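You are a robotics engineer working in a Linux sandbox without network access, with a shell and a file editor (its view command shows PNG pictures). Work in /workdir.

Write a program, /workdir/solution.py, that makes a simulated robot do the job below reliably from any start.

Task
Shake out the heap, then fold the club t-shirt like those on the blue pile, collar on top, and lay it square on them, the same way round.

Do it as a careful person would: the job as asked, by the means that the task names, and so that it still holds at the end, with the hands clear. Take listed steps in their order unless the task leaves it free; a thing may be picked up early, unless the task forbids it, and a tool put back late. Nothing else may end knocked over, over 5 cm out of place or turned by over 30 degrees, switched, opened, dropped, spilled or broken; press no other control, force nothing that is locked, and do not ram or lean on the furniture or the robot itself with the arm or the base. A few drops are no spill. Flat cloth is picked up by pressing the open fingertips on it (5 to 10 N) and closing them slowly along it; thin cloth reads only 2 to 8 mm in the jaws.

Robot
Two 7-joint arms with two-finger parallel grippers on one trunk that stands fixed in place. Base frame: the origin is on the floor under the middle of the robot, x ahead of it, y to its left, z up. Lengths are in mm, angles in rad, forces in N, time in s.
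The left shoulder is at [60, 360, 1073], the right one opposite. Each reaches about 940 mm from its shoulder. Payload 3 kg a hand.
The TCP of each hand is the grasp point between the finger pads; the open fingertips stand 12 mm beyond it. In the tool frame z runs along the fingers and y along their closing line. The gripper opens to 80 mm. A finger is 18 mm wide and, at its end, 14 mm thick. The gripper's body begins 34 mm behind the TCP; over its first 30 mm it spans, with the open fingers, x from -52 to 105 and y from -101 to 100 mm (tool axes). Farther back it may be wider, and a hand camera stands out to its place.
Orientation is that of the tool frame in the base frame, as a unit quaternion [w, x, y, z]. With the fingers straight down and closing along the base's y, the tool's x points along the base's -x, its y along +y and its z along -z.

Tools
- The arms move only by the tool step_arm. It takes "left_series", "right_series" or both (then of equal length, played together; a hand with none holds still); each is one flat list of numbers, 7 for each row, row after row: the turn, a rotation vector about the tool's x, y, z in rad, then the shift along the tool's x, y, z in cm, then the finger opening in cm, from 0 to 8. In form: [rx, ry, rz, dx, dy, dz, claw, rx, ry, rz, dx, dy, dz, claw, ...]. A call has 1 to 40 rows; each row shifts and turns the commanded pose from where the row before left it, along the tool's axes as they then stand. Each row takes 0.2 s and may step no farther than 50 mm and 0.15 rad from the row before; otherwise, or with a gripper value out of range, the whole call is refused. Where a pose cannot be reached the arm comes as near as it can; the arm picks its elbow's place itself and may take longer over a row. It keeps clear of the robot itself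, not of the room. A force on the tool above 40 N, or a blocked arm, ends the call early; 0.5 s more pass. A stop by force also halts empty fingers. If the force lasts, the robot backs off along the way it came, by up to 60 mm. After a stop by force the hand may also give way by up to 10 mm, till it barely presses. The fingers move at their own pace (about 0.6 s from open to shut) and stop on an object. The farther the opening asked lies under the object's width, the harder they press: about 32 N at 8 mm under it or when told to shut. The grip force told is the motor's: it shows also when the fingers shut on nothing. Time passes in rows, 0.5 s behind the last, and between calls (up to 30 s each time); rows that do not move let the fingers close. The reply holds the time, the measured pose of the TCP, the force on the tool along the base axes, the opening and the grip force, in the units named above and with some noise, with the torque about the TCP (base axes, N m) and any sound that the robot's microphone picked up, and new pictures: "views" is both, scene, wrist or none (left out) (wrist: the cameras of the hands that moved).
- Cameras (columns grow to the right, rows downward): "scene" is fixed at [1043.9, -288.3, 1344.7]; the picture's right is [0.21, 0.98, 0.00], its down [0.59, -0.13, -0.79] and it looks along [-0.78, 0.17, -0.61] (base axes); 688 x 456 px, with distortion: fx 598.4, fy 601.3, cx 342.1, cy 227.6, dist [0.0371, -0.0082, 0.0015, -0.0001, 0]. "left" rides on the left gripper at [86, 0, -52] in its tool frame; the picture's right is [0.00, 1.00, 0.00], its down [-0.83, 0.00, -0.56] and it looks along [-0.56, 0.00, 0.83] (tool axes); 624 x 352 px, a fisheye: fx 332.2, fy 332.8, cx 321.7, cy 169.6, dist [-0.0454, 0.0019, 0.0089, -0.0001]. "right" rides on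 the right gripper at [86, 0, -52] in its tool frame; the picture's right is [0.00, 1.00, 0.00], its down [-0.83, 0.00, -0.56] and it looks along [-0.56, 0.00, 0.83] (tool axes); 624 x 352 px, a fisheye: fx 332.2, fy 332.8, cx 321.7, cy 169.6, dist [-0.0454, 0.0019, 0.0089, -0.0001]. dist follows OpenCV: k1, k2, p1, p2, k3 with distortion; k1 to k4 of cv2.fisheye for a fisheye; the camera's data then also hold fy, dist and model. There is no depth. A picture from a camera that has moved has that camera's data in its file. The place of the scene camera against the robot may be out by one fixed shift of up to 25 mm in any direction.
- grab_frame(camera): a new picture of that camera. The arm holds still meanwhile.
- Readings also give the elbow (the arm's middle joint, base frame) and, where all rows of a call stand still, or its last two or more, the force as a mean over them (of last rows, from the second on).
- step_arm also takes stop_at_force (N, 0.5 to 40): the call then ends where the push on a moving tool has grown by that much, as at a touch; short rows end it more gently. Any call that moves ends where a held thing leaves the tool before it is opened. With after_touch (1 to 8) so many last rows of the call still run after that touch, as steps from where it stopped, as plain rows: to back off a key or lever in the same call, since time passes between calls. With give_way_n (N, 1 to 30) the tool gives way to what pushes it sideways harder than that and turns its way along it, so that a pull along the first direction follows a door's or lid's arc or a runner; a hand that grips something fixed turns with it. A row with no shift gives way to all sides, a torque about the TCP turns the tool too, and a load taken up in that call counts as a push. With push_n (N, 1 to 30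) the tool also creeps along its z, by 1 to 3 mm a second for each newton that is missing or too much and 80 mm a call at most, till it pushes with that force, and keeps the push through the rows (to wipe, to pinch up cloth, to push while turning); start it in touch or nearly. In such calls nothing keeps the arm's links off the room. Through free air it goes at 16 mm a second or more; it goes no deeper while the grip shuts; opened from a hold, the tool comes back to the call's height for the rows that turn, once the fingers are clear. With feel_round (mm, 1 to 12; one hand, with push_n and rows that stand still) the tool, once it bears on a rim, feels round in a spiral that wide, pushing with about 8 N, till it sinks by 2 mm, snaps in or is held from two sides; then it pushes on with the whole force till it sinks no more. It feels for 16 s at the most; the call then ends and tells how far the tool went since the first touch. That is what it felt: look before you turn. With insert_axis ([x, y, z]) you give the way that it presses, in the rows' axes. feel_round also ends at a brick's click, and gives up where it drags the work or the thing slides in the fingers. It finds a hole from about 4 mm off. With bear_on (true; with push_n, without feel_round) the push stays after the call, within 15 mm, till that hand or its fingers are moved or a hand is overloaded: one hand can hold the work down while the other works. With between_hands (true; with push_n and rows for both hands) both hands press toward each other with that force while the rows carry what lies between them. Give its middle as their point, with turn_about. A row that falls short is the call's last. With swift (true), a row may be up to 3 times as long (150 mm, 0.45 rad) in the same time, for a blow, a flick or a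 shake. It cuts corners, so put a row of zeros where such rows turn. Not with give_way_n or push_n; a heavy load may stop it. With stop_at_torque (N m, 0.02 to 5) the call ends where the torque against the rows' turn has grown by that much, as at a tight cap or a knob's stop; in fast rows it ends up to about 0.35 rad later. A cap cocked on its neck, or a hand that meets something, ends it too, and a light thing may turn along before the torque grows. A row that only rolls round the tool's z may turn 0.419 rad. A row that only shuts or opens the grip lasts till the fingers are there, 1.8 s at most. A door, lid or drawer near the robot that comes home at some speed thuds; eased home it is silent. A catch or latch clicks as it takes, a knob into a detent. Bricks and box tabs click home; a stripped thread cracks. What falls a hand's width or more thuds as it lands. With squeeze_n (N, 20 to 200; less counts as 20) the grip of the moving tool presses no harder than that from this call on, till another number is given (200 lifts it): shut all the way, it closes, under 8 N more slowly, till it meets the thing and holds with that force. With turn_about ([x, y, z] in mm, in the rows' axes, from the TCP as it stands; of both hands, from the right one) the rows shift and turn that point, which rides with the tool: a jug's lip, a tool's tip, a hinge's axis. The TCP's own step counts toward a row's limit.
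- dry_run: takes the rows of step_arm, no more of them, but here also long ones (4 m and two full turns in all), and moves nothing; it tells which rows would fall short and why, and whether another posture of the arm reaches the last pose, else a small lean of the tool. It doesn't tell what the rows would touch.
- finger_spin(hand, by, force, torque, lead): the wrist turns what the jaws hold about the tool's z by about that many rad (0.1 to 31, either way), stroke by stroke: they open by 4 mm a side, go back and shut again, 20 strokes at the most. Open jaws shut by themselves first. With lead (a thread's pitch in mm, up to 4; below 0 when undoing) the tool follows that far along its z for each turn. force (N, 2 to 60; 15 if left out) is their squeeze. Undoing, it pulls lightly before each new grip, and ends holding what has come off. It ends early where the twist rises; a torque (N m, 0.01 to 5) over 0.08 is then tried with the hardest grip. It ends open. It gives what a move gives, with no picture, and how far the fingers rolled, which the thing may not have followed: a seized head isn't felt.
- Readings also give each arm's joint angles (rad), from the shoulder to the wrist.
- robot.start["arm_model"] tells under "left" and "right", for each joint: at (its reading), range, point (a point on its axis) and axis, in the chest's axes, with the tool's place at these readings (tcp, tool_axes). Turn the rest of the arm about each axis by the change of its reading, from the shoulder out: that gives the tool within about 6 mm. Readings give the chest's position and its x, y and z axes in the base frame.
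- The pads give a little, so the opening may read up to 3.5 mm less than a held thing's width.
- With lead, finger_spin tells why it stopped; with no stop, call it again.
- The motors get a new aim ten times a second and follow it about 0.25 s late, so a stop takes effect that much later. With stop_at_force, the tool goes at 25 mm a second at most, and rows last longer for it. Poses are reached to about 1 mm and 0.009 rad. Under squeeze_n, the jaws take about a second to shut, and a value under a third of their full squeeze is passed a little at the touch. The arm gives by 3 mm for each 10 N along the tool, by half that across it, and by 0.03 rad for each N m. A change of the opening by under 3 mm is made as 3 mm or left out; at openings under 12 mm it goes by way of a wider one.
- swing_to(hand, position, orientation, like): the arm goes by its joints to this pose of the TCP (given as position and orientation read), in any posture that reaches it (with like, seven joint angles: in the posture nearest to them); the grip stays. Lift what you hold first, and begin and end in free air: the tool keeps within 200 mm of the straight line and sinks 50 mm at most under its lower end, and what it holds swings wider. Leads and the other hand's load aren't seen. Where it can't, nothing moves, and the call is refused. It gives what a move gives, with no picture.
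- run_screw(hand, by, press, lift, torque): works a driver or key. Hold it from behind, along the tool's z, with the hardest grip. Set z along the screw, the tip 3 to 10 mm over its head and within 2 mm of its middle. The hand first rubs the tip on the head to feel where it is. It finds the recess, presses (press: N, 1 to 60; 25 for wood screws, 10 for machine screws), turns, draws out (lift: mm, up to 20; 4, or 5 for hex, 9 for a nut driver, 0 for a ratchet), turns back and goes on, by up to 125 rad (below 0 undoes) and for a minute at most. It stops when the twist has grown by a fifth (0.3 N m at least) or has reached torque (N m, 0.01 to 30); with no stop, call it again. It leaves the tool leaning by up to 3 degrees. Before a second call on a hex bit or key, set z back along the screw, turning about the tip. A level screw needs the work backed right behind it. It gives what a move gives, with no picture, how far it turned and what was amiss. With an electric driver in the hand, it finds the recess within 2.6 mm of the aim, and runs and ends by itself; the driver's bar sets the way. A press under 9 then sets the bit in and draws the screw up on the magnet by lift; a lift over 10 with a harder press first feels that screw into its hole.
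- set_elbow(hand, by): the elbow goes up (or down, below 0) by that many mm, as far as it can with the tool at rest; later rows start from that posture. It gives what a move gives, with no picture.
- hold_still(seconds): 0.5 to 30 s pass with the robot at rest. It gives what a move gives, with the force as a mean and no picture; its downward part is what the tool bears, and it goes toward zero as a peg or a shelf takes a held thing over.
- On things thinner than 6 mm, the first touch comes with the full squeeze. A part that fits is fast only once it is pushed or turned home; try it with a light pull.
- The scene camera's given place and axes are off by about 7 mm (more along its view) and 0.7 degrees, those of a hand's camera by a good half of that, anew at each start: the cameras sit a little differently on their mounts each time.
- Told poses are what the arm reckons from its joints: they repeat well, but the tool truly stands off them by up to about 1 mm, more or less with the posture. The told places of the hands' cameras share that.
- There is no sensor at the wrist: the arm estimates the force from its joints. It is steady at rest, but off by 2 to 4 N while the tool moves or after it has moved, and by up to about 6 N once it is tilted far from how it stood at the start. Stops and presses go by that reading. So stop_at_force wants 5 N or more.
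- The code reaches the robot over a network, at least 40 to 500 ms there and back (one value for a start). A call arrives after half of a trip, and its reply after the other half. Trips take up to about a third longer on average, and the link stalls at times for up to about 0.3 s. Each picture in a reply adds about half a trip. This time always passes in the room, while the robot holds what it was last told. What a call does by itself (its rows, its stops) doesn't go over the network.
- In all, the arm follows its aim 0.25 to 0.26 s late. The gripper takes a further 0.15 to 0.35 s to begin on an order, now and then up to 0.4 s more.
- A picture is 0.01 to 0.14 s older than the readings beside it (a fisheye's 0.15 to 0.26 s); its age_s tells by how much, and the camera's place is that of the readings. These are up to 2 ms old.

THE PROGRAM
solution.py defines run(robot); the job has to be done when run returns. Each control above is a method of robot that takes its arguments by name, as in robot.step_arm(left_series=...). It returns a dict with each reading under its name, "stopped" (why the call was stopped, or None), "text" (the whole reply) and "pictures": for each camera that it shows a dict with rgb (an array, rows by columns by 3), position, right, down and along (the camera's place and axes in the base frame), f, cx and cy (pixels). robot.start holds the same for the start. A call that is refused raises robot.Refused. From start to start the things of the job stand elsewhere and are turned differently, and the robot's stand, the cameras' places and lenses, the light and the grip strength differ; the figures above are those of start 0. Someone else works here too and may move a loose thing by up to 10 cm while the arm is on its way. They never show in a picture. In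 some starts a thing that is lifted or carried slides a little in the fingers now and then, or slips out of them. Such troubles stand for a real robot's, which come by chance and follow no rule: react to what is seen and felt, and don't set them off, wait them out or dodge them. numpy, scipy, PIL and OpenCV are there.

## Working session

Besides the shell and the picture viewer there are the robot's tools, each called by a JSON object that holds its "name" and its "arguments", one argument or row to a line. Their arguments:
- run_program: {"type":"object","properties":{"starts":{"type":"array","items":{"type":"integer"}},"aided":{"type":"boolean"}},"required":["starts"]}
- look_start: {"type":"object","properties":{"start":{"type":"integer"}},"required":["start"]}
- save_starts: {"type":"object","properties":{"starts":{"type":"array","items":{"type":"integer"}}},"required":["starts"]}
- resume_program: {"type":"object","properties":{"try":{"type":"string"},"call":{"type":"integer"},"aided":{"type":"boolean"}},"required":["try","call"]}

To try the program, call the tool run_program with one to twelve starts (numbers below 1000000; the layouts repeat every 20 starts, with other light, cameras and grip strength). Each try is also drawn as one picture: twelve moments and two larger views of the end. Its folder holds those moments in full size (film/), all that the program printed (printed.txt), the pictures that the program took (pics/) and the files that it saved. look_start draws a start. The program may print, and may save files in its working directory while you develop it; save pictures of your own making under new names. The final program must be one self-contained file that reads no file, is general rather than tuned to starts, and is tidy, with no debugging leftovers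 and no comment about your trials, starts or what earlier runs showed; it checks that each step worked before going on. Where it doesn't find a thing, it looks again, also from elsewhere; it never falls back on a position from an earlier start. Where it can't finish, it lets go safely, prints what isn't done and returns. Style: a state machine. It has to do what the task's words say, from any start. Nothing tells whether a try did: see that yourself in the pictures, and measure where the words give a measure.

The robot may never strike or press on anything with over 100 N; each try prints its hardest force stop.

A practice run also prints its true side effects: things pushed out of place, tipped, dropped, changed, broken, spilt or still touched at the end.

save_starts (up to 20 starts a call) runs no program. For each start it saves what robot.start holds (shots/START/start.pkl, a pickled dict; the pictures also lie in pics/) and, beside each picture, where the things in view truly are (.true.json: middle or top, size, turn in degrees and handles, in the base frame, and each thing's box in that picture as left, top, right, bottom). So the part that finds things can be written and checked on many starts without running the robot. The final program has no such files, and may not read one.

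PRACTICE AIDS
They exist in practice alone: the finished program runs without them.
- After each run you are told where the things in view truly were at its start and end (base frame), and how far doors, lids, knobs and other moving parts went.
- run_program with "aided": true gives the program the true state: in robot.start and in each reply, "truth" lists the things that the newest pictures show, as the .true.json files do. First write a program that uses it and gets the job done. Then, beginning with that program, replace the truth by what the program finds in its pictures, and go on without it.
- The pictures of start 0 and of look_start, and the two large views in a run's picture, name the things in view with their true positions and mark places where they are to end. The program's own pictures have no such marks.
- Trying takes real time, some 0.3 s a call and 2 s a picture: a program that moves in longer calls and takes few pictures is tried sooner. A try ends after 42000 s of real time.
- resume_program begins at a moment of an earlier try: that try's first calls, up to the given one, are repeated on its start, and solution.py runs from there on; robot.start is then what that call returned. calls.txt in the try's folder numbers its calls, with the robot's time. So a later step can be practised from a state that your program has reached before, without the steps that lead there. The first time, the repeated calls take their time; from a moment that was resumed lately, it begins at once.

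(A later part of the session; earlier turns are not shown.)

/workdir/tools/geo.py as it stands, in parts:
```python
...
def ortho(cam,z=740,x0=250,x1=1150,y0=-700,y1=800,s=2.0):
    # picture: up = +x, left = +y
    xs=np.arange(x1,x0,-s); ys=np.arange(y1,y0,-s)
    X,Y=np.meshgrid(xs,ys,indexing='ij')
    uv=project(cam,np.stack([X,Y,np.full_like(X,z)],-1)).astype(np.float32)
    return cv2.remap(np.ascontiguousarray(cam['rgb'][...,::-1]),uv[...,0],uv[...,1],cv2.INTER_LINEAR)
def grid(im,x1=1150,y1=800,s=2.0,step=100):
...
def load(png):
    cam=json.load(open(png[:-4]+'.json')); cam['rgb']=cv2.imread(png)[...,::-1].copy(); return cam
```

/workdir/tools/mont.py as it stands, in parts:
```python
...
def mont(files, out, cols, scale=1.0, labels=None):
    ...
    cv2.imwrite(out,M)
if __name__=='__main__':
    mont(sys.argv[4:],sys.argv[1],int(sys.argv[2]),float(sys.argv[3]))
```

View /workdir/view/a.png

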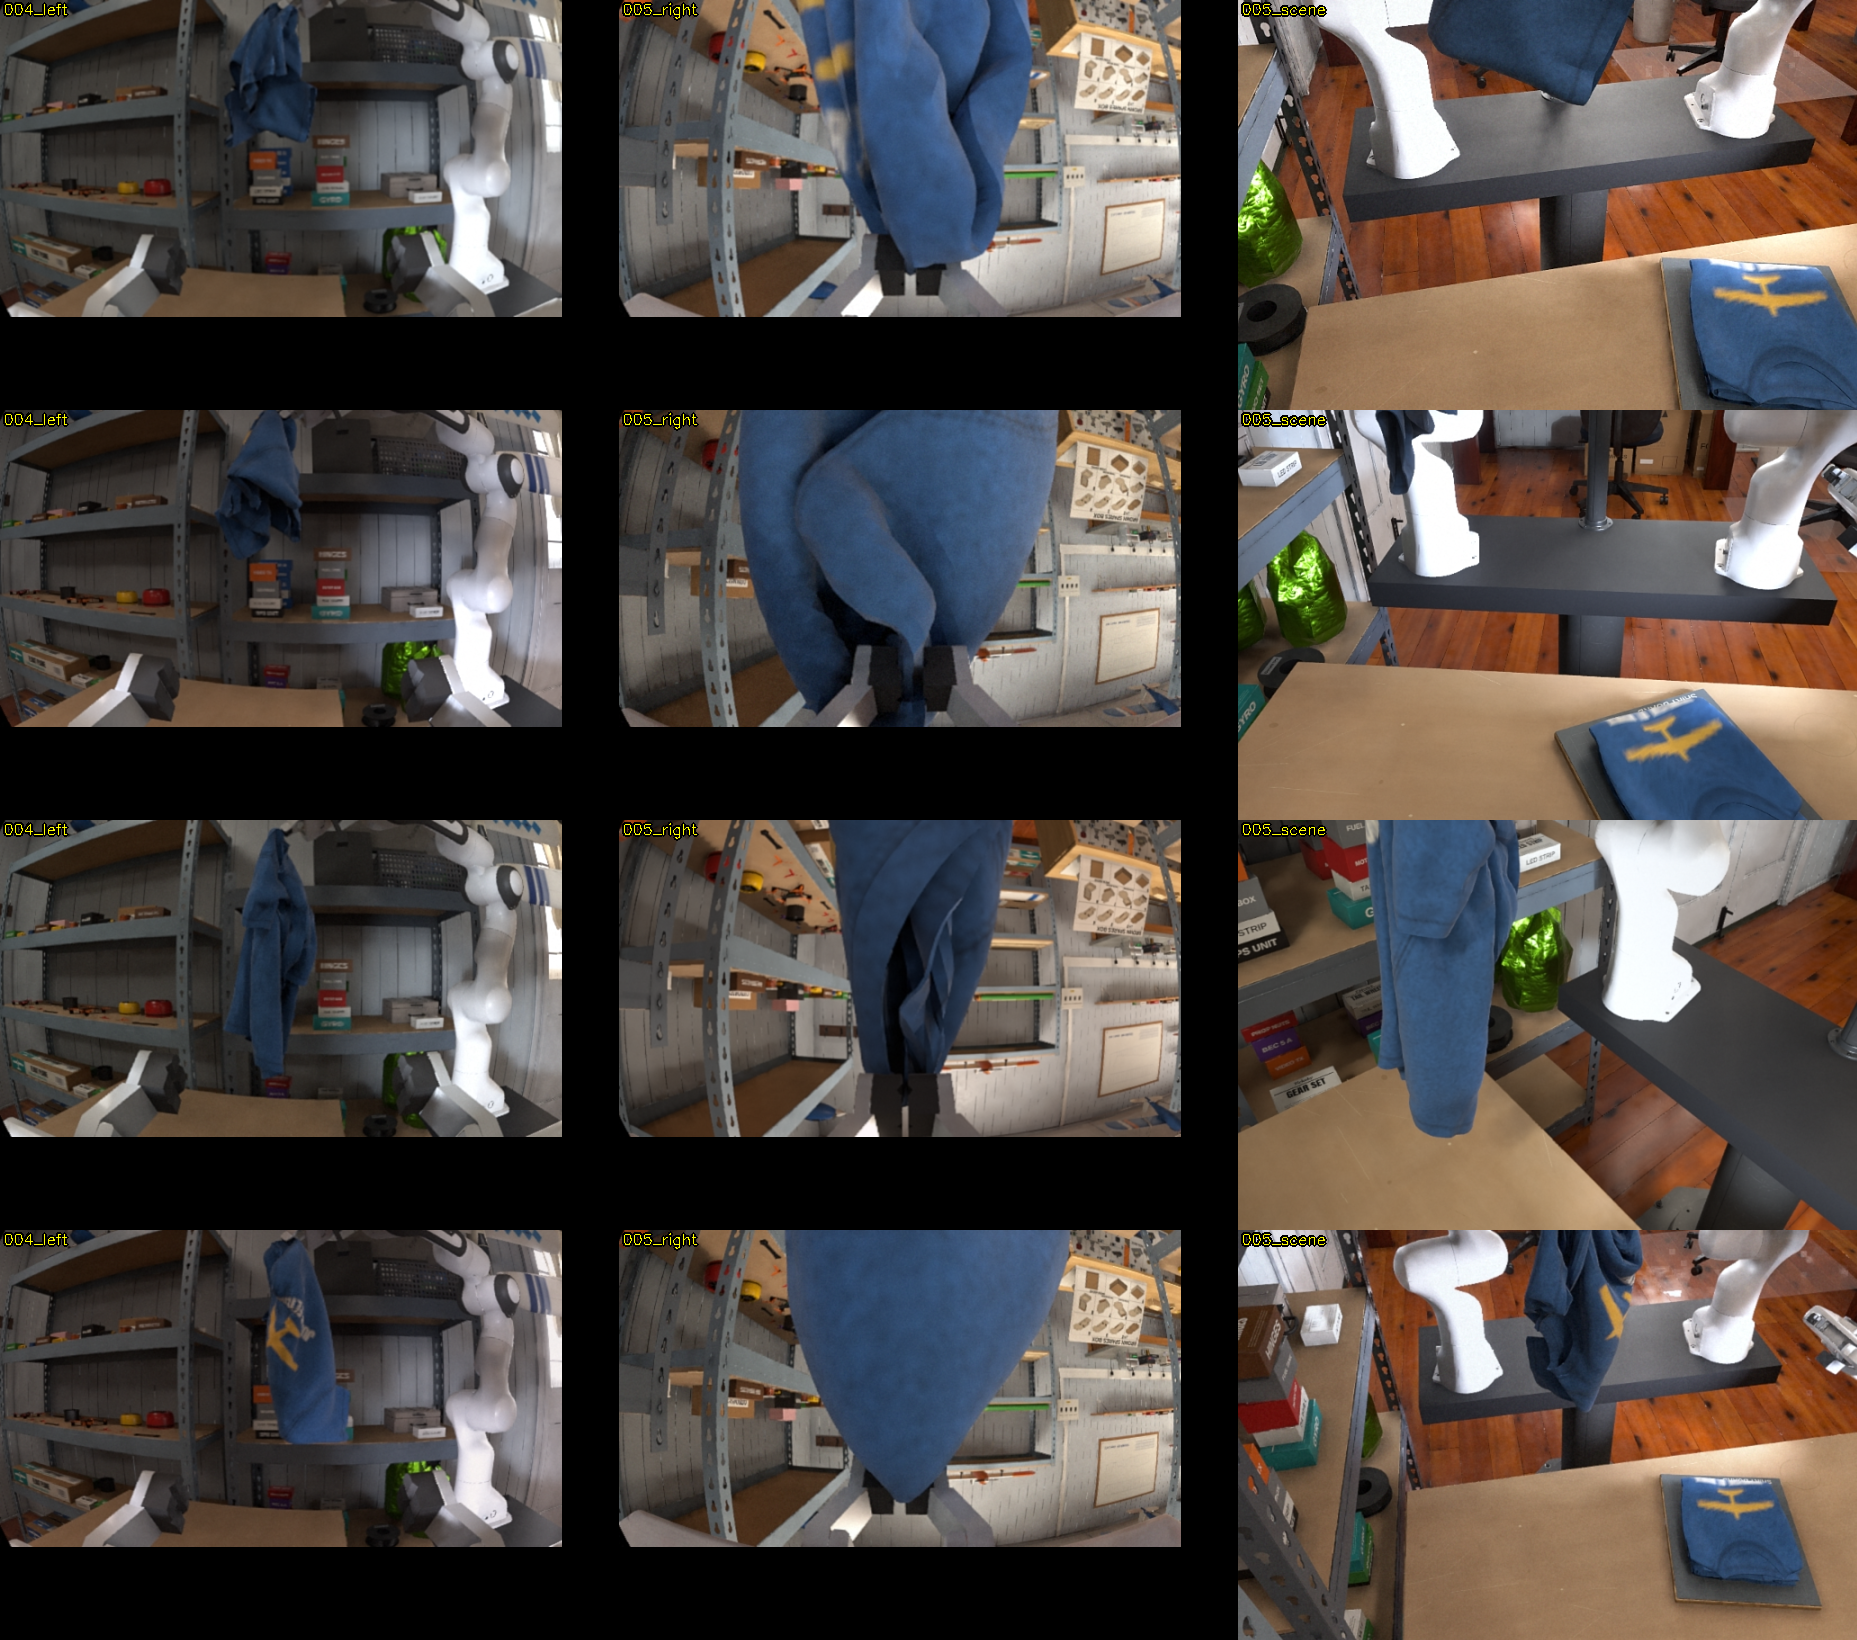

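{"name": "run_program", "arguments": {
  "starts": [6,9],
  "aided": true
}}

```text
start 6: the program ran to its end; ended at 27 s after 10 calls; force stops 1, the hardest at 40 N; side effects: shirt board was pushed out of place; picture: runs/005_start6/film.png
truly, at the start (base frame, mm): club t-shirt middle [639.0, -200.0, 775.0], its own corners (two of the hem, then the upper outer ends) [[558.0, -195.0, 742.0], [634.0, -177.0, 741.0], [656.0, -298.0, 741.0], [578.0, -127.0, 743.0]], the middle of its top edge [730.0, -253.0, 741.0], 17% lying open; parts box middle [458.0, -678.0, 1120.0], turned 178.0 degrees; parts box middle [462.0, -685.0, 1060.0], turned -174.0 degrees; parts box middle [452.0, -683.0, 1012.0], turned -177.0 degrees; parts box middle [461.0, -677.0, 972.0], turned -177.0 degrees; folded club t-shirt middle [637.0, 82.0, 786.0], turned -75.0 degrees; folded club t-shirt middle [635.0, 92.0, 765.0], turned -77.0 degrees; shirt board middle [634.0, 83.0, 747.0], turned -76.0 degrees; parts box middle [685.0, -681.0, 1050.0], turned -178.0 degrees; parts box middle [697.0, -682.0, 1110.0], turned -178.0 degrees; parts box middle [689.0, -678.0, 1002.0], turned -179.0 degrees; parts box middle [682.0, -683.0, 967.0], turned -180.0 degrees
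truly, at the end (base frame, mm): club t-shirt middle [639.0, -200.0, 775.0], its own corners (two of the hem, then the upper outer ends) [[558.0, -195.0, 742.0], [634.0, -177.0, 741.0], [656.0, -298.0, 741.0], [578.0, -127.0, 743.0]], the middle of its top edge [730.0, -253.0, 741.0], 17% lying open; parts box middle [458.0, -678.0, 1120.0], turned 178.0 degrees; parts box middle [462.0, -685.0, 1060.0], turned -174.0 degrees; parts box middle [452.0, -683.0, 1012.0], turned -177.0 degrees; parts box middle [461.0, -677.0, 972.0], turned -177.0 degrees; parts box middle [685.0, -681.0, 1050.0], turned -178.0 degrees; parts box middle [697.0, -682.0, 1110.0], turned -178.0 degrees; parts box middle [689.0, -678.0, 1002.0], turned -179.0 degrees; parts box middle [682.0, -683.0, 967.0], turned -180.0 degrees; folded club t-shirt middle [618.0, 389.0, 786.0], turned -111.0 degrees; folded club t-shirt middle [618.0, 394.0, 765.0], turned -113.0 degrees
, 1102.9] F [1.1, -1.5, 0.5] gap 80.1 0.1 q [-0.087, -0.483, 0.0, 2.475, 0.0, 1.152, -0.087]
[touch] t=8.3 real=24 stop=stopped in row 3 (left hand): the force on the tool changed by as much as was asked; the commanded pose now lies on the row's line, as far along as the tool got
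     left [501.9, 52.0, 767.6] F [-0.3, -0.3, 0.3] gap 79.8 0.0 q [0.545, 0.541, 0.056, 2.225, -0.082, 0.379, 0.915]
     right [456.6, -395.0, 1103.0] F [1.2, -1.0, 0.1] gap 80.1 0.0 q [-0.087, -0.483, 0.0, 2.475, 0.0, 1.152, -0.089]
[press] t=9.2 real=30 stop=None
     left [502.0, 49.8, 767.6] F [-1.3, 3.1, 6.7] gap 79.4 0.1 q [0.545, 0.545, 0.058, 2.222, -0.084, 0.377, 0.911]
     right [456.5, -395.0, 1103.0] F [1.3, -1.3, 0.3] gap 80.1 0.0 q [-0.087, -0.483, 0.0, 2.475, 0.0, 1.152, -0.087]
[slid] t=13.2 real=59 stop=None
     left [479.8, 479.4, 767.6] F [1.8, -4.3, 16.5] gap 79.8 0.0 q [-0.412, 0.386, 0.096, 2.567, -0.18, 0.187, -0.145]
     right [456.5, -395.1, 1103.0] F [0.2, -1.2, 0.1] gap 80.1 0.1 q [-0.087, -0.483, 0.0, 2.475, 0.0, 1.152, -0.087]
[view] t=16.9 real=71 stop=None
     left [615.9, 200.9, 1157.5] F [1.0, 0.6, -3.2] gap 80.1 0.0 q [-0.073, 0.403, 0.41, 1.292, -0.01, 1.899, 0.339]
     right [456.7, -395.4, 1102.8] F [0.0, -1.0, -0.5] gap 80.1 0.0 q [-0.089, -0.485, 0.0, 2.475, 0.0, 1.152, -0.087]
    folded club t-shirt [614.0, 395.0, 786.0] -113.0
    folded club t-shirt [614.0, 403.0, 765.0] -116.0
[press] t=21.6 real=86 stop=None
     left [480.1, 480.2, 767.6] F [-3.5, -0.1, 8.7] gap 79.8 0.0 q [-0.429, 0.387, 0.108, 2.562, -0.209, 0.199, -0.124]
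     right [456.4, -395.0, 1103.0] F [0.3, -0.4, -1.1] gap 80.1 0.2 q [-0.087, -0.483, 0.0, 2.475, 0.0, 1.152, -0.087]
[slid] t=23.0 real=96 stop=stopped in row 3 (left hand): the force on the tool passed its limit at 40 N (the readings are from after the stop); the commanded pose is now the measured one
     left [481.8, 469.9, 767.2] F [-0.6, -1.9, 1.4] gap 80.1 0.0 q [-0.401, 0.384, 0.105, 2.569, -0.202, 0.188, -0.087]
     right [456.6, -394.9, 1103.0] F [0.0, -2.2, -1.1] gap 80.1 0.1 q [-0.087, -0.483, 0.0, 2.475, 0.0, 1.152, -0.087]
[view] t=26.7 real=106 stop=None
     left [615.9, 199.6, 1166.2] F [0.6, 0.1, -3.5] gap 80.1 0.1 q [-0.084, 0.408, 0.429, 1.264, -0.019, 1.92, 0.349]
     right [456.8, -395.2, 1102.8] F [-0.8, -2.2, -0.8] gap 80.1 0.0 q [-0.087, -0.485, 0.0, 2.475, 0.0, 1.152, -0.087]
    folded club t-shirt [618.0, 389.0, 786.0] -111.0
    folded club t-shirt [618.0, 394.0, 765.0] -113.0

start 9: the program ran to its end; ended at 26 s after 10 calls; force stops 1, the hardest at 44 N; side effects: none; picture: runs/005_start9/film.png
truly, at the start (base frame, mm): club t-shirt middle [639.0, -200.0, 775.0], its own corners (two of the hem, then the upper outer ends) [[558.0, -196.0, 742.0], [634.0, -177.0, 741.0], [655.0, -298.0, 741.0], [578.0, -127.0, 743.0]], the middle of its top edge [730.0, -253.0, 741.0], 17% lying open; folded club t-shirt middle [651.0, 132.0, 786.0], turned -113.0 degrees; folded club t-shirt middle [650.0, 140.0, 765.0], turned -116.0 degrees; shirt board middle [649.0, 134.0, 747.0], turned -115.0 degrees; parts box middle [452.0, -683.0, 1012.0], turned -178.0 degrees; parts box middle [461.0, -677.0, 972.0], turned -177.0 degrees; parts box middle [685.0, -681.0, 1050.0], turned -178.0 degrees; parts box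 middle [689.0, -678.0, 1002.0], turned -179.0 degrees; parts box middle [682.0, -684.0, 967.0], turned -180.0 degrees
truly, at the end (base frame, mm): club t-shirt middle [639.0, -200.0, 775.0], its own corners (two of the hem, then the upper outer ends) [[558.0, -196.0, 742.0], [634.0, -177.0, 741.0], [655.0, -298.0, 741.0], [578.0, -127.0, 743.0]], the middle of its top edge [730.0, -253.0, 741.0], 17% lying open; parts box middle [452.0, -683.0, 1012.0], turned -178.0 degrees; parts box middle [461.0, -677.0, 972.0], turned -177.0 degrees; folded club t-shirt middle [673.0, 102.0, 786.0], turned -106.0 degrees; folded club t-shirt middle [671.0, 103.0, 765.0], turned -108.0 degrees; shirt board middle [670.0, 104.0, 747.0], turned -107.0 degrees; parts box middle [685.0, -681.0, 1050.0], turned -178.0 degrees; parts box middle [689.0, -678.0, 1002.0], turned -179.0 degrees; parts box middle [682.0, -684.0, 967.0], turned -180.0 degrees
07]
[touch] t=7.4 real=25 stop=stopped in row 3 (left hand): the force on the tool changed by as much as was asked; the commanded pose now lies on the row's line, as far along as the tool got
     left [524.8, 191.1, 767.0] F [-0.7, 0.4, 0.6] gap 79.9 0.2 q [0.344, 0.468, 0.003, 2.381, -0.005, 0.291, -0.08]
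     right [442.1, -319.5, 1051.2] F [-0.5, 0.0, -0.5] gap 79.9 0.1 q [0.021, -0.482, 0.082, 2.609, 0.045, 1.014, 0.07]
[press] t=8.5 real=32 stop=None
     left [525.1, 191.9, 767.1] F [0.4, -0.7, 4.0] gap 79.9 0.0 q [0.344, 0.469, 0.003, 2.377, -0.007, 0.3, -0.082]
     right [442.1, -319.5, 1051.1] F [-0.5, -0.1, -0.6] gap 79.9 0.1 q [0.021, -0.482, 0.082, 2.609, 0.045, 1.014, 0.07]
[slid] t=10.8 real=46 stop=stopped in row 8 (left hand): the force on the tool passed its limit at 44 N (the readings are from after the stop); the commanded pose is now the measured one
     left [503.4, 327.7, 766.2] F [-0.2, 0.6, 1.5] gap 79.9 0.1 q [0.07, 0.396, 0.009, 2.543, 0.077, 0.199, -0.227]
     right [442.2, -319.3, 1051.2] F [1.0, 1.4, 0.1] gap 79.9 0.1 q [0.021, -0.482, 0.082, 2.609, 0.045, 1.014, 0.07]
[view] t=14.2 real=57 stop=None
     left [614.8, 198.5, 1165.9] F [-1.6, 2.7, -0.3] gap 79.9 0.1 q [0.204, 0.382, 0.051, 1.264, 0.091, 1.927, 0.267]
     right [442.2, -319.5, 1051.1] F [1.1, -0.3, 0.9] gap 79.9 0.1 q [0.021, -0.482, 0.082, 2.609, 0.045, 1.014, 0.07]
    folded club t-shirt [628.0, 196.0, 786.0] -123.0
    folded club t-shirt [628.0, 204.0, 765.0] -126.0
    shirt board [626.0, 200.0, 747.0] -125.0
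[press] t=19.4 real=70 stop=None
     left [480.8, 480.1, 765.7] F [-1.0, 0.1, 2.9] gap 79.9 0.1 q [-0.152, 0.391, -0.089, 2.56, 0.19, 0.192, -0.419]
     right [442.1, -319.3, 1051.1] F [2.1, -1.2, -0.2] gap 79.9 0.1 q [0.021, -0.482, 0.082, 2.609, 0.045, 1.014, 0.072]
[slid] t=22.4 real=80 stop=None
     left [523.6, 192.6, 763.3] F [-3.1, 5.8, 0.0] gap 79.9 0.0 q [0.374, 0.478, -0.021, 2.374, 0.037, 0.298, -0.108]
     right [442.0, -319.3, 1051.2] F [1.0, -0.5, -0.5] gap 79.9 0.1 q [0.021, -0.482, 0.082, 2.609, 0.045, 1.014, 0.072]
[view] t=25.6 real=90 stop=None
     left [614.9, 198.7, 1167.4] F [-1.2, 1.1, 0.4] gap 79.9 0.1 q [0.298, 0.377, -0.075, 1.267, 0.127, 1.92, 0.236]
     right [442.2, -319.4, 1051.2] F [0.2, -0.4, 0.5] gap 79.9 0.0 q [0.021, -0.482, 0.082, 2.609, 0.045, 1.014, 0.07]
    folded club t-shirt [673.0, 102.0, 786.0] -106.0
    folded club t-shirt [671.0, 103.0, 765.0] -108.0
    shirt board [670.0, 104.0, 747.0] -107.0
```

```bash
cd /workdir; head -20 meter.txt; pkill -f meter.py
```

```text
14:02:35 0.458 0.457 0.00 ['3722', '0', '2207', '779482', '171', '0', '127', '1467']
14:02:41 0.472 0.45 0.00 ['3770', '0', '2209', '780519', '171', '0', '127', '1473']
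14:02:46 0.459 0.451 0.00 ['3817', '0', '2210', '781558', '171', '0', '127', '1478']
14:02:51 0.439 0.421 0.00 ['3863', '0', '2216', '782585', '171', '0', '127', '1488']
14:02:57 0.382 0.382 0.00 ['3902', '0', '2218', '783618', '171', '0', '127', '1488']
14:03:02 0.452 0.44 0.00 ['3948', '0', '2220', '784659', '171', '0', '127', '1491']
14:03:08 0.434 0.423 0.08 ['3992', '0', '2223', '785694', '171', '0', '128', '1494']
14:03:13 0.451 0.441 0.07 ['4038', '0', '2225', '786733', '171', '0', '128', '1498']
14:03:19 0.414 0.414 0.07 ['4080', '0', '2228', '787769', '171', '0', '128', '1499']
14:03:24 0.43 0.43 0.06 ['4125', '0', '2229', '788808', '171', '0', '128', '1500']
14:03:29 0.425 0.425 0.06 ['4169', '0', '2231', '789846', '171', '0', '129', '1500']
14:03:35 0.424 0.424 0.05 ['4213', '0', '2233', '790885', '171', '0', '129', '1500']
14:03:40 0.43 0.43 0.05 ['4258', '0', '2236', '791924', '171', '0', '129', '1501']
14:03:46 0.427 0.427 0.04 ['4302', '0', '2237', '792963', '171', '0', '129', '1501']
14:03:51 0.433 0.429 0.04 ['4347', '0', '2238', '794001', '171', '0', '129', '1502']
14:03:57 0.442 0.442 0.04 ['4392', '0', '2241', '795042', '171', '0', '129', '1502']
14:04:02 0.419 0.419 0.03 ['4545', '0', '2270', '795921', '193', '0', '131', '1503']
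14:04:08 0.45 0.45 0.11 ['4593', '0', '2272', '796961', '193', '0', '131', '1503']
14:04:13 0.453 0.453 0.10 ['4645', '0', '2275', '797996', '193', '0', '131', '1503']
14:04:18 0.446 0.446 0.09 ['4692', '0', '2277', '799035', '193', '0', '133', '1503']
```

```bash
mkdir -p /workdir/sim && cd /workdir/sim && cat > jit.py <<'E'
"""Tiny compiler: a Python subset -> x86-64 (AVX-512VL). ints, and float4 values (scalars are broadcast)."""
import ast, inspect, textwrap, mmap, ctypes, struct, numpy as np, collections
class Arena:
    def __init__(s,size=200<<20):
        s.mm=mmap.mmap(-1,size,flags=mmap.MAP_PRIVATE|mmap.MAP_ANONYMOUS); s.buf=np.frombuffer(s.mm,np.uint8); s.base=s.buf.ctypes.data
        s.top=0; s.arr={}; s.consts={}; s.K={}; s.keep=[]
    def raw(s,n): o=s.top; s.top+=(n+63)//64*64; assert s.top<len(s.buf); return o
    def new(s,name,kind,n):
        init=None
        if not np.isscalar(n): init=np.asarray(n); n=len(init) if kind=='v' else init.size
        w=16 if kind=='v' else 4; o=s.raw(n*w); a=s.buf[o:o+n*w].view(np.int32 if kind=='i' else np.float32)
        if kind=='v': a=a.reshape(n,4)
        if init is not None:
            if kind=='v': a[:,:init.shape[1]]=init
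            else: a[:]=init.ravel()
        s.arr[name]=(kind,o); setattr(s,name,a); return a
    def const(s,b):
        if b not in s.consts: o=s.raw(16); s.buf[o:o+16]=np.frombuffer(b*4,np.uint8); s.consts[b]=o
        return ('m',None,0,s.consts[b])
    def compile(s,f):
        c=Comp(s,ast.parse(textwrap.dedent(inspect.getsource(f))).body[0]); m=mmap.mmap(-1,len(c.out)+64,prot=7); m.write(bytes(c.out)); s.keep.append(m)
        return ctypes.CFUNCTYPE(ctypes.c_int64,*[ctypes.c_int64]*c.nargs)(ctypes.addressof(ctypes.c_char.from_buffer(m)))
class Comp:
    def __init__(s,A,fn):
        s.A=A; s.out=bytearray(); s.ty={a.arg:'i' for a in fn.args.args}; s.nargs=len(s.ty); s.lab={}; s.fix=[]; s.loops=[]; s.n=0
        s.w=collections.Counter({k:1 for k in s.ty}); s.scan(fn.body,1); s.loc={}
        ir=[6,7,5,8,9,10,11,12,13,14,15]; vr=list(range(8,32))
        for k,_ in s.w.most_common():
            if k in s.ty:
                pool=ir if s.ty[k]=='i' else vr; s.loc[k]=pool.pop(0) if pool else ('m',None,0,A.raw(16))
        s.e(0x53,0x55,0x41,0x54,0x41,0x55,0x41,0x56,0x41,0x57); s.e(0x48,0xBB); s.out+=struct.pack('<Q',A.base)
        for r in [7,6,2,1][:s.nargs]: s.e(0x50+r)
        for a in fn.args.args[::-1]: s.e(0x58); s.g([0x89],0,s.loc[a.arg])
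        s.end=s.label(); s.block(fn.body); s.e(0x31,0xC0); s.at(s.end); s.e(0x41,0x5F,0x41,0x5E,0x41,0x5D,0x41,0x5C,0x5D,0x5B,0xC5,0xF8,0x77,0xC3)
        for p,l in s.fix: s.out[p:p+4]=struct.pack('<i',s.lab[l]-p-4)
    def scan(s,body,w):
        for st in body:
            if isinstance(st,ast.For): s.ty[st.target.id]='i'; s.ty['$'+st.target.id]='i'; s.w[st.target.id]+=8*w; s.w['$'+st.target.id]+=w; s.count(st.iter,w); s.scan(st.body,w*4)
            elif isinstance(st,ast.While): s.count(st.test,w*4); s.scan(st.body,w*4)
            elif isinstance(st,ast.If): s.count(st.test,w); s.scan(st.body,w*.8); s.scan(st.orelse,w*.8)
            else:
                if isinstance(st,ast.Assign) and isinstance(st.targets[0],ast.Name):
                    t=s.type(st.value); assert s.ty.setdefault(st.targets[0].id,t)==t,(st.targets[0].id,st.lineno)
                s.count(st,w)
    def count(s,e,w):
        for n in ast.walk(e):
            if isinstance(n,ast.Name): s.w[n.id]+=w
    def cval(s,e):
        if isinstance(e,ast.Constant): return e.value
        if isinstance(e,ast.Name) and e.id in s.A.K and e.id not in s.ty: return s.A.K[e.id]
        if isinstance(e,ast.UnaryOp) and s.cval(e.operand) is not None: return -s.cval(e.operand)
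    def type(s,e):
        c=s.cval(e)
        if c is not None: return 'i' if isinstance(c,int) else 'v'
        if isinstance(e,ast.Name): return s.ty[e.id]
        if isinstance(e,ast.Subscript): return 'i' if s.A.arr[e.value.id][0]=='i' else 'v'
        if isinstance(e,ast.BinOp): return 'i' if s.type(e.left)==s.type(e.right)=='i' else 'v'
        if isinstance(e,ast.UnaryOp): return s.type(e.operand)
        if isinstance(e,ast.Call): return 'i' if e.func.id=='floor' or (e.func.id in('min','max') and all(s.type(a)=='i' for a in e.args)) else 'v'
    def e(s,*b): s.out+=bytes(b)
    def label(s): s.n+=1; return s.n
    def at(s,l): s.lab[l]=len(s.out)
    def jump(s,l,cc=None):
        s.e(*([0xE9] if cc is None else [0x0F,0x80+cc])); s.fix.append((len(s.out),l)); s.e(0,0,0,0)
    def modrm(s,r,m):
        if isinstance(m,int): s.e(0xC0|(r&7)<<3|m&7)
        else:
            if m[1] is None: s.e(0x83|(r&7)<<3)
            else: s.e(0x84|(r&7)<<3,m[2]<<6|(m[1]&7)<<3|3)
            s.out+=struct.pack('<i',m[3])
    def g(s,op,r,m,W=1):
        X,B=(0,m>>3) if isinstance(m,int) else ((m[1] or 0)>>3,0); s.e(0x40|W<<3|(r>>3)<<2|X<<1|B,*op); s.modrm(r,m)
    def v(s,op,r,a,m,mp=1,pp=0,W=0,imm=None):
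        X,B=(m>>4&1,m>>3&1) if isinstance(m,int) else ((m[1] or 0)>>3,0)
        s.e(0x62,((r>>3&1)<<7|X<<6|B<<5|(r>>4)<<4)^0xF0|mp,W<<7|(~a&15)<<3|4|pp,(1-(a>>4))<<3,op); s.modrm(r,m)
        if imm is not None: s.e(imm)
    def simple(s,e): return s.cval(e) is not None or isinstance(e,ast.Name)
    def iop(s,e,r):
        c=s.cval(e)
        if c is None: return s.loc[e.id]
        s.g([0xC7],0,r); s.out+=struct.pack('<i',c); return r
    def ipair(s,a,b,t):
        if s.simple(b): s.gi(a,t); return s.iop(b,1)
        s.gi(b,t); s.e(0x50); s.gi(a,t); s.e(0x59); return 1
    def gi(s,e,t):
        assert s.type(e)=='i',ast.unparse(e)
        if s.simple(e):
            o=s.iop(e,0)
            if o!=0: s.g([0x8B],0,o)
        elif isinstance(e,ast.Subscript): s.g([0x63],0,s.addr(e,t))
        elif isinstance(e,ast.UnaryOp): s.gi(e.operand,t); s.g([0xF7],3,0)
        elif isinstance(e,ast.BinOp):
            o=s.ipair(e.left,e.right,t); k=type(e.op).__name__
            if k in('RShift','LShift'): s.g([0x8B],1,o); s.g([0xD3],7 if k=='RShift' else 4,0)
            else: s.g({'Add':[3],'Sub':[0x2B],'Mult':[15,0xAF],'BitAnd':[0x23],'BitXor':[0x33],'BitOr':[0x0B]}[k],0,o)
        elif e.func.id=='floor': s.v(8,t,0,s.gv(e.args[0],t),3,1,imm=9); s.v(0x2C,0,0,t,1,2,1)
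        else: o=s.ipair(*e.args,t); s.g([0x3B],0,o); s.g([15,0x4F if e.func.id=='min' else 0x4C],0,o)
    def addr(s,e,t):
        kind,o=s.A.arr[e.value.id]; w=16 if kind=='v' else 4; ix=e.slice
        if s.cval(ix) is not None: return ('m',None,0,o+w*s.cval(ix))
        if isinstance(ix,ast.BinOp) and isinstance(ix.op,ast.Add) and s.cval(ix.right) is not None: o+=w*s.cval(ix.right); ix=ix.left
        if w==4 and isinstance(ix,ast.Name) and isinstance(s.loc[ix.id],int): return ('m',s.loc[ix.id],2,o)
        s.gi(ix,t)
        if w==16: s.g([3],0,0)
        return ('m',0,2 if w==4 else 3,o)
    def reg(s,e,t):
        o=s.gv(e,t)
        if isinstance(o,int): return o
        s.v(0x10,t,0,o); return t
    def perm(s,d,o,i): s.v(4,d,0,o,3,1,imm=i)
    def gv(s,e,t,d=None):
        assert t<8,'expression too deep'
        d=t if d is None else d; c=s.cval(e)
        if c is not None: return s.A.const(struct.pack('<f',c))
        if s.type(e)=='i': s.gi(e,t); s.v(0x57,t,t,t); s.v(0x2A,t,t,0,1,2,1); s.perm(d,t,0); return d
        if isinstance(e,ast.Name): return s.loc[e.id]
        if isinstance(e,ast.Subscript):
            m=s.addr(e,t)
            if s.A.arr[e.value.id][0]=='v': s.v(0x10,d,0,m)
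            else: s.v(0x18,d,0,m,2,1)
            return d
        if isinstance(e,ast.UnaryOp): s.v(0x57,d,s.reg(e.operand,t),s.A.const(b'\0\0\0\x80')); return d
        f,args=(type(e.op).__name__,[e.left,e.right]) if isinstance(e,ast.BinOp) else (e.func.id,e.args)
        a=s.reg(args[0],t); u=t+(a==t)
        if f in('Add','Sub','Mult','Div','min','max'): s.v({'Add':0x58,'Mult':0x59,'Sub':0x5C,'min':0x5D,'Div':0x5E,'max':0x5F}[f],d,a,s.gv(args[1],u))
        elif f=='sqrt': s.v(0x51,d,0,a)
        elif f=='abs': s.v(0x54,d,a,s.A.const(b'\xff\xff\xff\x7f'))
        elif f=='flt': return a
        elif f in 'xyzw': s.perm(d,a,0x55*'xyzw'.index(f))
        elif f in('dot','sq'):
            assert t<6; s.v(0x59,t,a,s.gv(args[1],u) if f=='dot' else a); s.perm(t+1,t,0); s.perm(t+2,t,0x55); s.perm(t,t,0xAA); s.v(0x58,t+1,t+1,t+2); s.v(0x58,d,t,t+1)
        elif f=='cross':
            assert t<5; b=s.reg(args[1],t+1); s.perm(t+2,b,0xC9); s.perm(t+3,a,0xC9); s.v(0x59,t+2,t+2,a); s.v(0x59,t+3,t+3,b); s.v(0x5C,t,t+2,t+3); s.perm(d,t,0xC9)
        elif f=='vec':
            s.v(0x21,t,a,s.reg(args[1],t+1),3,1,imm=0x10); s.v(0x21,t,t,s.reg(args[2],t+1),3,1,imm=0x28)
            if len(args)==4: s.v(0x21,t,t,s.reg(args[3],t+1),3,1,imm=0x30)
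            return t
        else: raise Exception(f)
        return d
    def cond(s,e,l,when):
        if isinstance(e,ast.BoolOp):
            if isinstance(e.op,ast.Or)==when:
                for x in e.values: s.cond(x,l,when)
            else:
                k=s.label()
                for x in e.values[:-1]: s.cond(x,k,not when)
                s.cond(e.values[-1],l,when); s.at(k)
            return
        a,b,k=e.left,e.comparators[0],type(e.ops[0]).__name__
        if s.type(a)==s.type(b)=='i': s.g([0x3B],0,s.ipair(a,b,0)); cc={'Lt':12,'GtE':13,'LtE':14,'Gt':15,'Eq':4,'NotEq':5}[k]
        else: r=s.reg(a,0); s.v(0x2E,r,0,s.gv(b,1)); cc={'Lt':2,'GtE':3,'LtE':6,'Gt':7,'Eq':4,'NotEq':5}[k]
        s.jump(l,cc if when else cc^1)
    def assign(s,tg,val):
        if isinstance(tg,ast.Name):
            L=s.loc[tg.id]
            if s.ty[tg.id]=='i': s.gi(val,0); s.g([0x89],0,L)
            elif isinstance(L,int):
                o=s.gv(val,0,L)
                if o!=L: s.v(0x10,L,0,o)
            else: s.v(0x11,s.reg(val,0),0,L)
        else:
            kind=s.A.arr[tg.value.id][0]
            if kind=='i': s.gi(val,0); s.g([0x8B],2,0); s.g([0x89],2,s.addr(tg,0),0)
            else: r=s.reg(val,0); s.v(0x11,r,0,s.addr(tg,1),1,2 if kind=='f' else 0)
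    def block(s,body):
        for st in body:
            if isinstance(st,ast.Assign): s.assign(st.targets[0],st.value)
            elif isinstance(st,ast.AugAssign): s.assign(st.target,ast.BinOp(st.target,st.op,st.value))
            elif isinstance(st,ast.If):
                a,b=s.label(),s.label(); s.cond(st.test,a,False); s.block(st.body)
                if st.orelse: s.jump(b)
                s.at(a); s.block(st.orelse); s.at(b)
            elif isinstance(st,(ast.For,ast.While)):
                top,nxt,end=s.label(),s.label(),s.label(); s.loops.append((nxt,end)); isfor=isinstance(st,ast.For)
                if isfor:
                    r=st.iter.args; hi=ast.Name('$'+st.target.id); s.assign(hi,r[-1]); s.assign(st.target,r[0] if len(r)>1 else ast.Constant(0)); test=ast.Compare(st.target,[ast.Lt()],[hi])
                else: test=st.test
                s.cond(test,end,False); s.at(top); s.block(st.body); s.at(nxt)
                if isfor: s.g([0xFF],0,s.loc[st.target.id])
                s.cond(test,top,True); s.at(end); s.loops.pop()
            elif isinstance(st,ast.Continue): s.jump(s.loops[-1][0])
            elif isinstance(st,ast.Break): s.jump(s.loops[-1][1])
            elif isinstance(st,ast.Return): s.gi(st.value,0); s.jump(s.end)
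            elif not isinstance(st,(ast.Pass,ast.Expr)): raise Exception(ast.dump(st))
if __name__=='__main__':
    import time
    A=Arena(); r=np.random.default_rng(0); n=1000; A.new('P','v',r.normal(size=(n,3))); A.new('Q','v',n); A.new('I','i',r.permutation(n)); A.new('J','i',n); A.new('F','f',n); A.K['N']=n
    def f(k):
        c=0
        for i in range(N):
            j=I[i]; a=P[i]; b=P[j]; Q[i]=cross(a,b)*dot(a,b)/sqrt(sq(a))+vec(z(a),1.0,flt(j))
            F[i]=max(abs(x(a)),-y(b)); J[i]=min(floor(x(a)*10.0)*3+(j>>1),400)-I[I[j]]
            if x(a)>0.0 and (j&1==0 or y(a)<-0.5): c+=k
        return c
    g=A.compile(f); t=time.time(); c=g(2); print(time.time()-t)
    a=A.P[:,:3]; b=a[A.I]; q=np.cross(a,b)*(a*b).sum(1)[:,None]/np.linalg.norm(a,axis=1)[:,None]+np.c_[a[:,2],np.ones(n),A.I]
    print(abs(q-A.Q[:,:3]).max(),abs(A.F-np.maximum(abs(a[:,0]),-b[:,1])).max(),abs(A.J-(np.minimum(np.floor(a[:,0]*10)*3+(A.I>>1),400)-A.I[A.I[A.I]])).max(),c,2*((a[:,0]>0)&((A.I&1==0)|(a[:,1]<-.5))).sum())
E
python3 jit.py; cd ..; python3 - <<'E'
import sys,glob; sys.path.insert(0,'tools')
from geo import *; from mont import mont
c=load('runs/003_start3/pics/001_left.png')
a=ortho(c,796,500,830,-30,300,0.5)
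c=load('shots/3/pics/000_scene.png'); b=ortho(c,796,500,830,-30,300,0.5)
s=cv2.imread('shots/15/pics/000_scene.png')[230:456,400:688]; s=cv2.resize(s,None,fx=2.3,fy=2.3,interpolation=cv2.INTER_CUBIC)
mont([grid(a,830,300,.5,50),grid(b,830,300,.5,50),s],'view/a.png',3)
E
```

```text
4.1961669921875e-05
3.0413269996643066e-05 0.0 0.0 594 594
```

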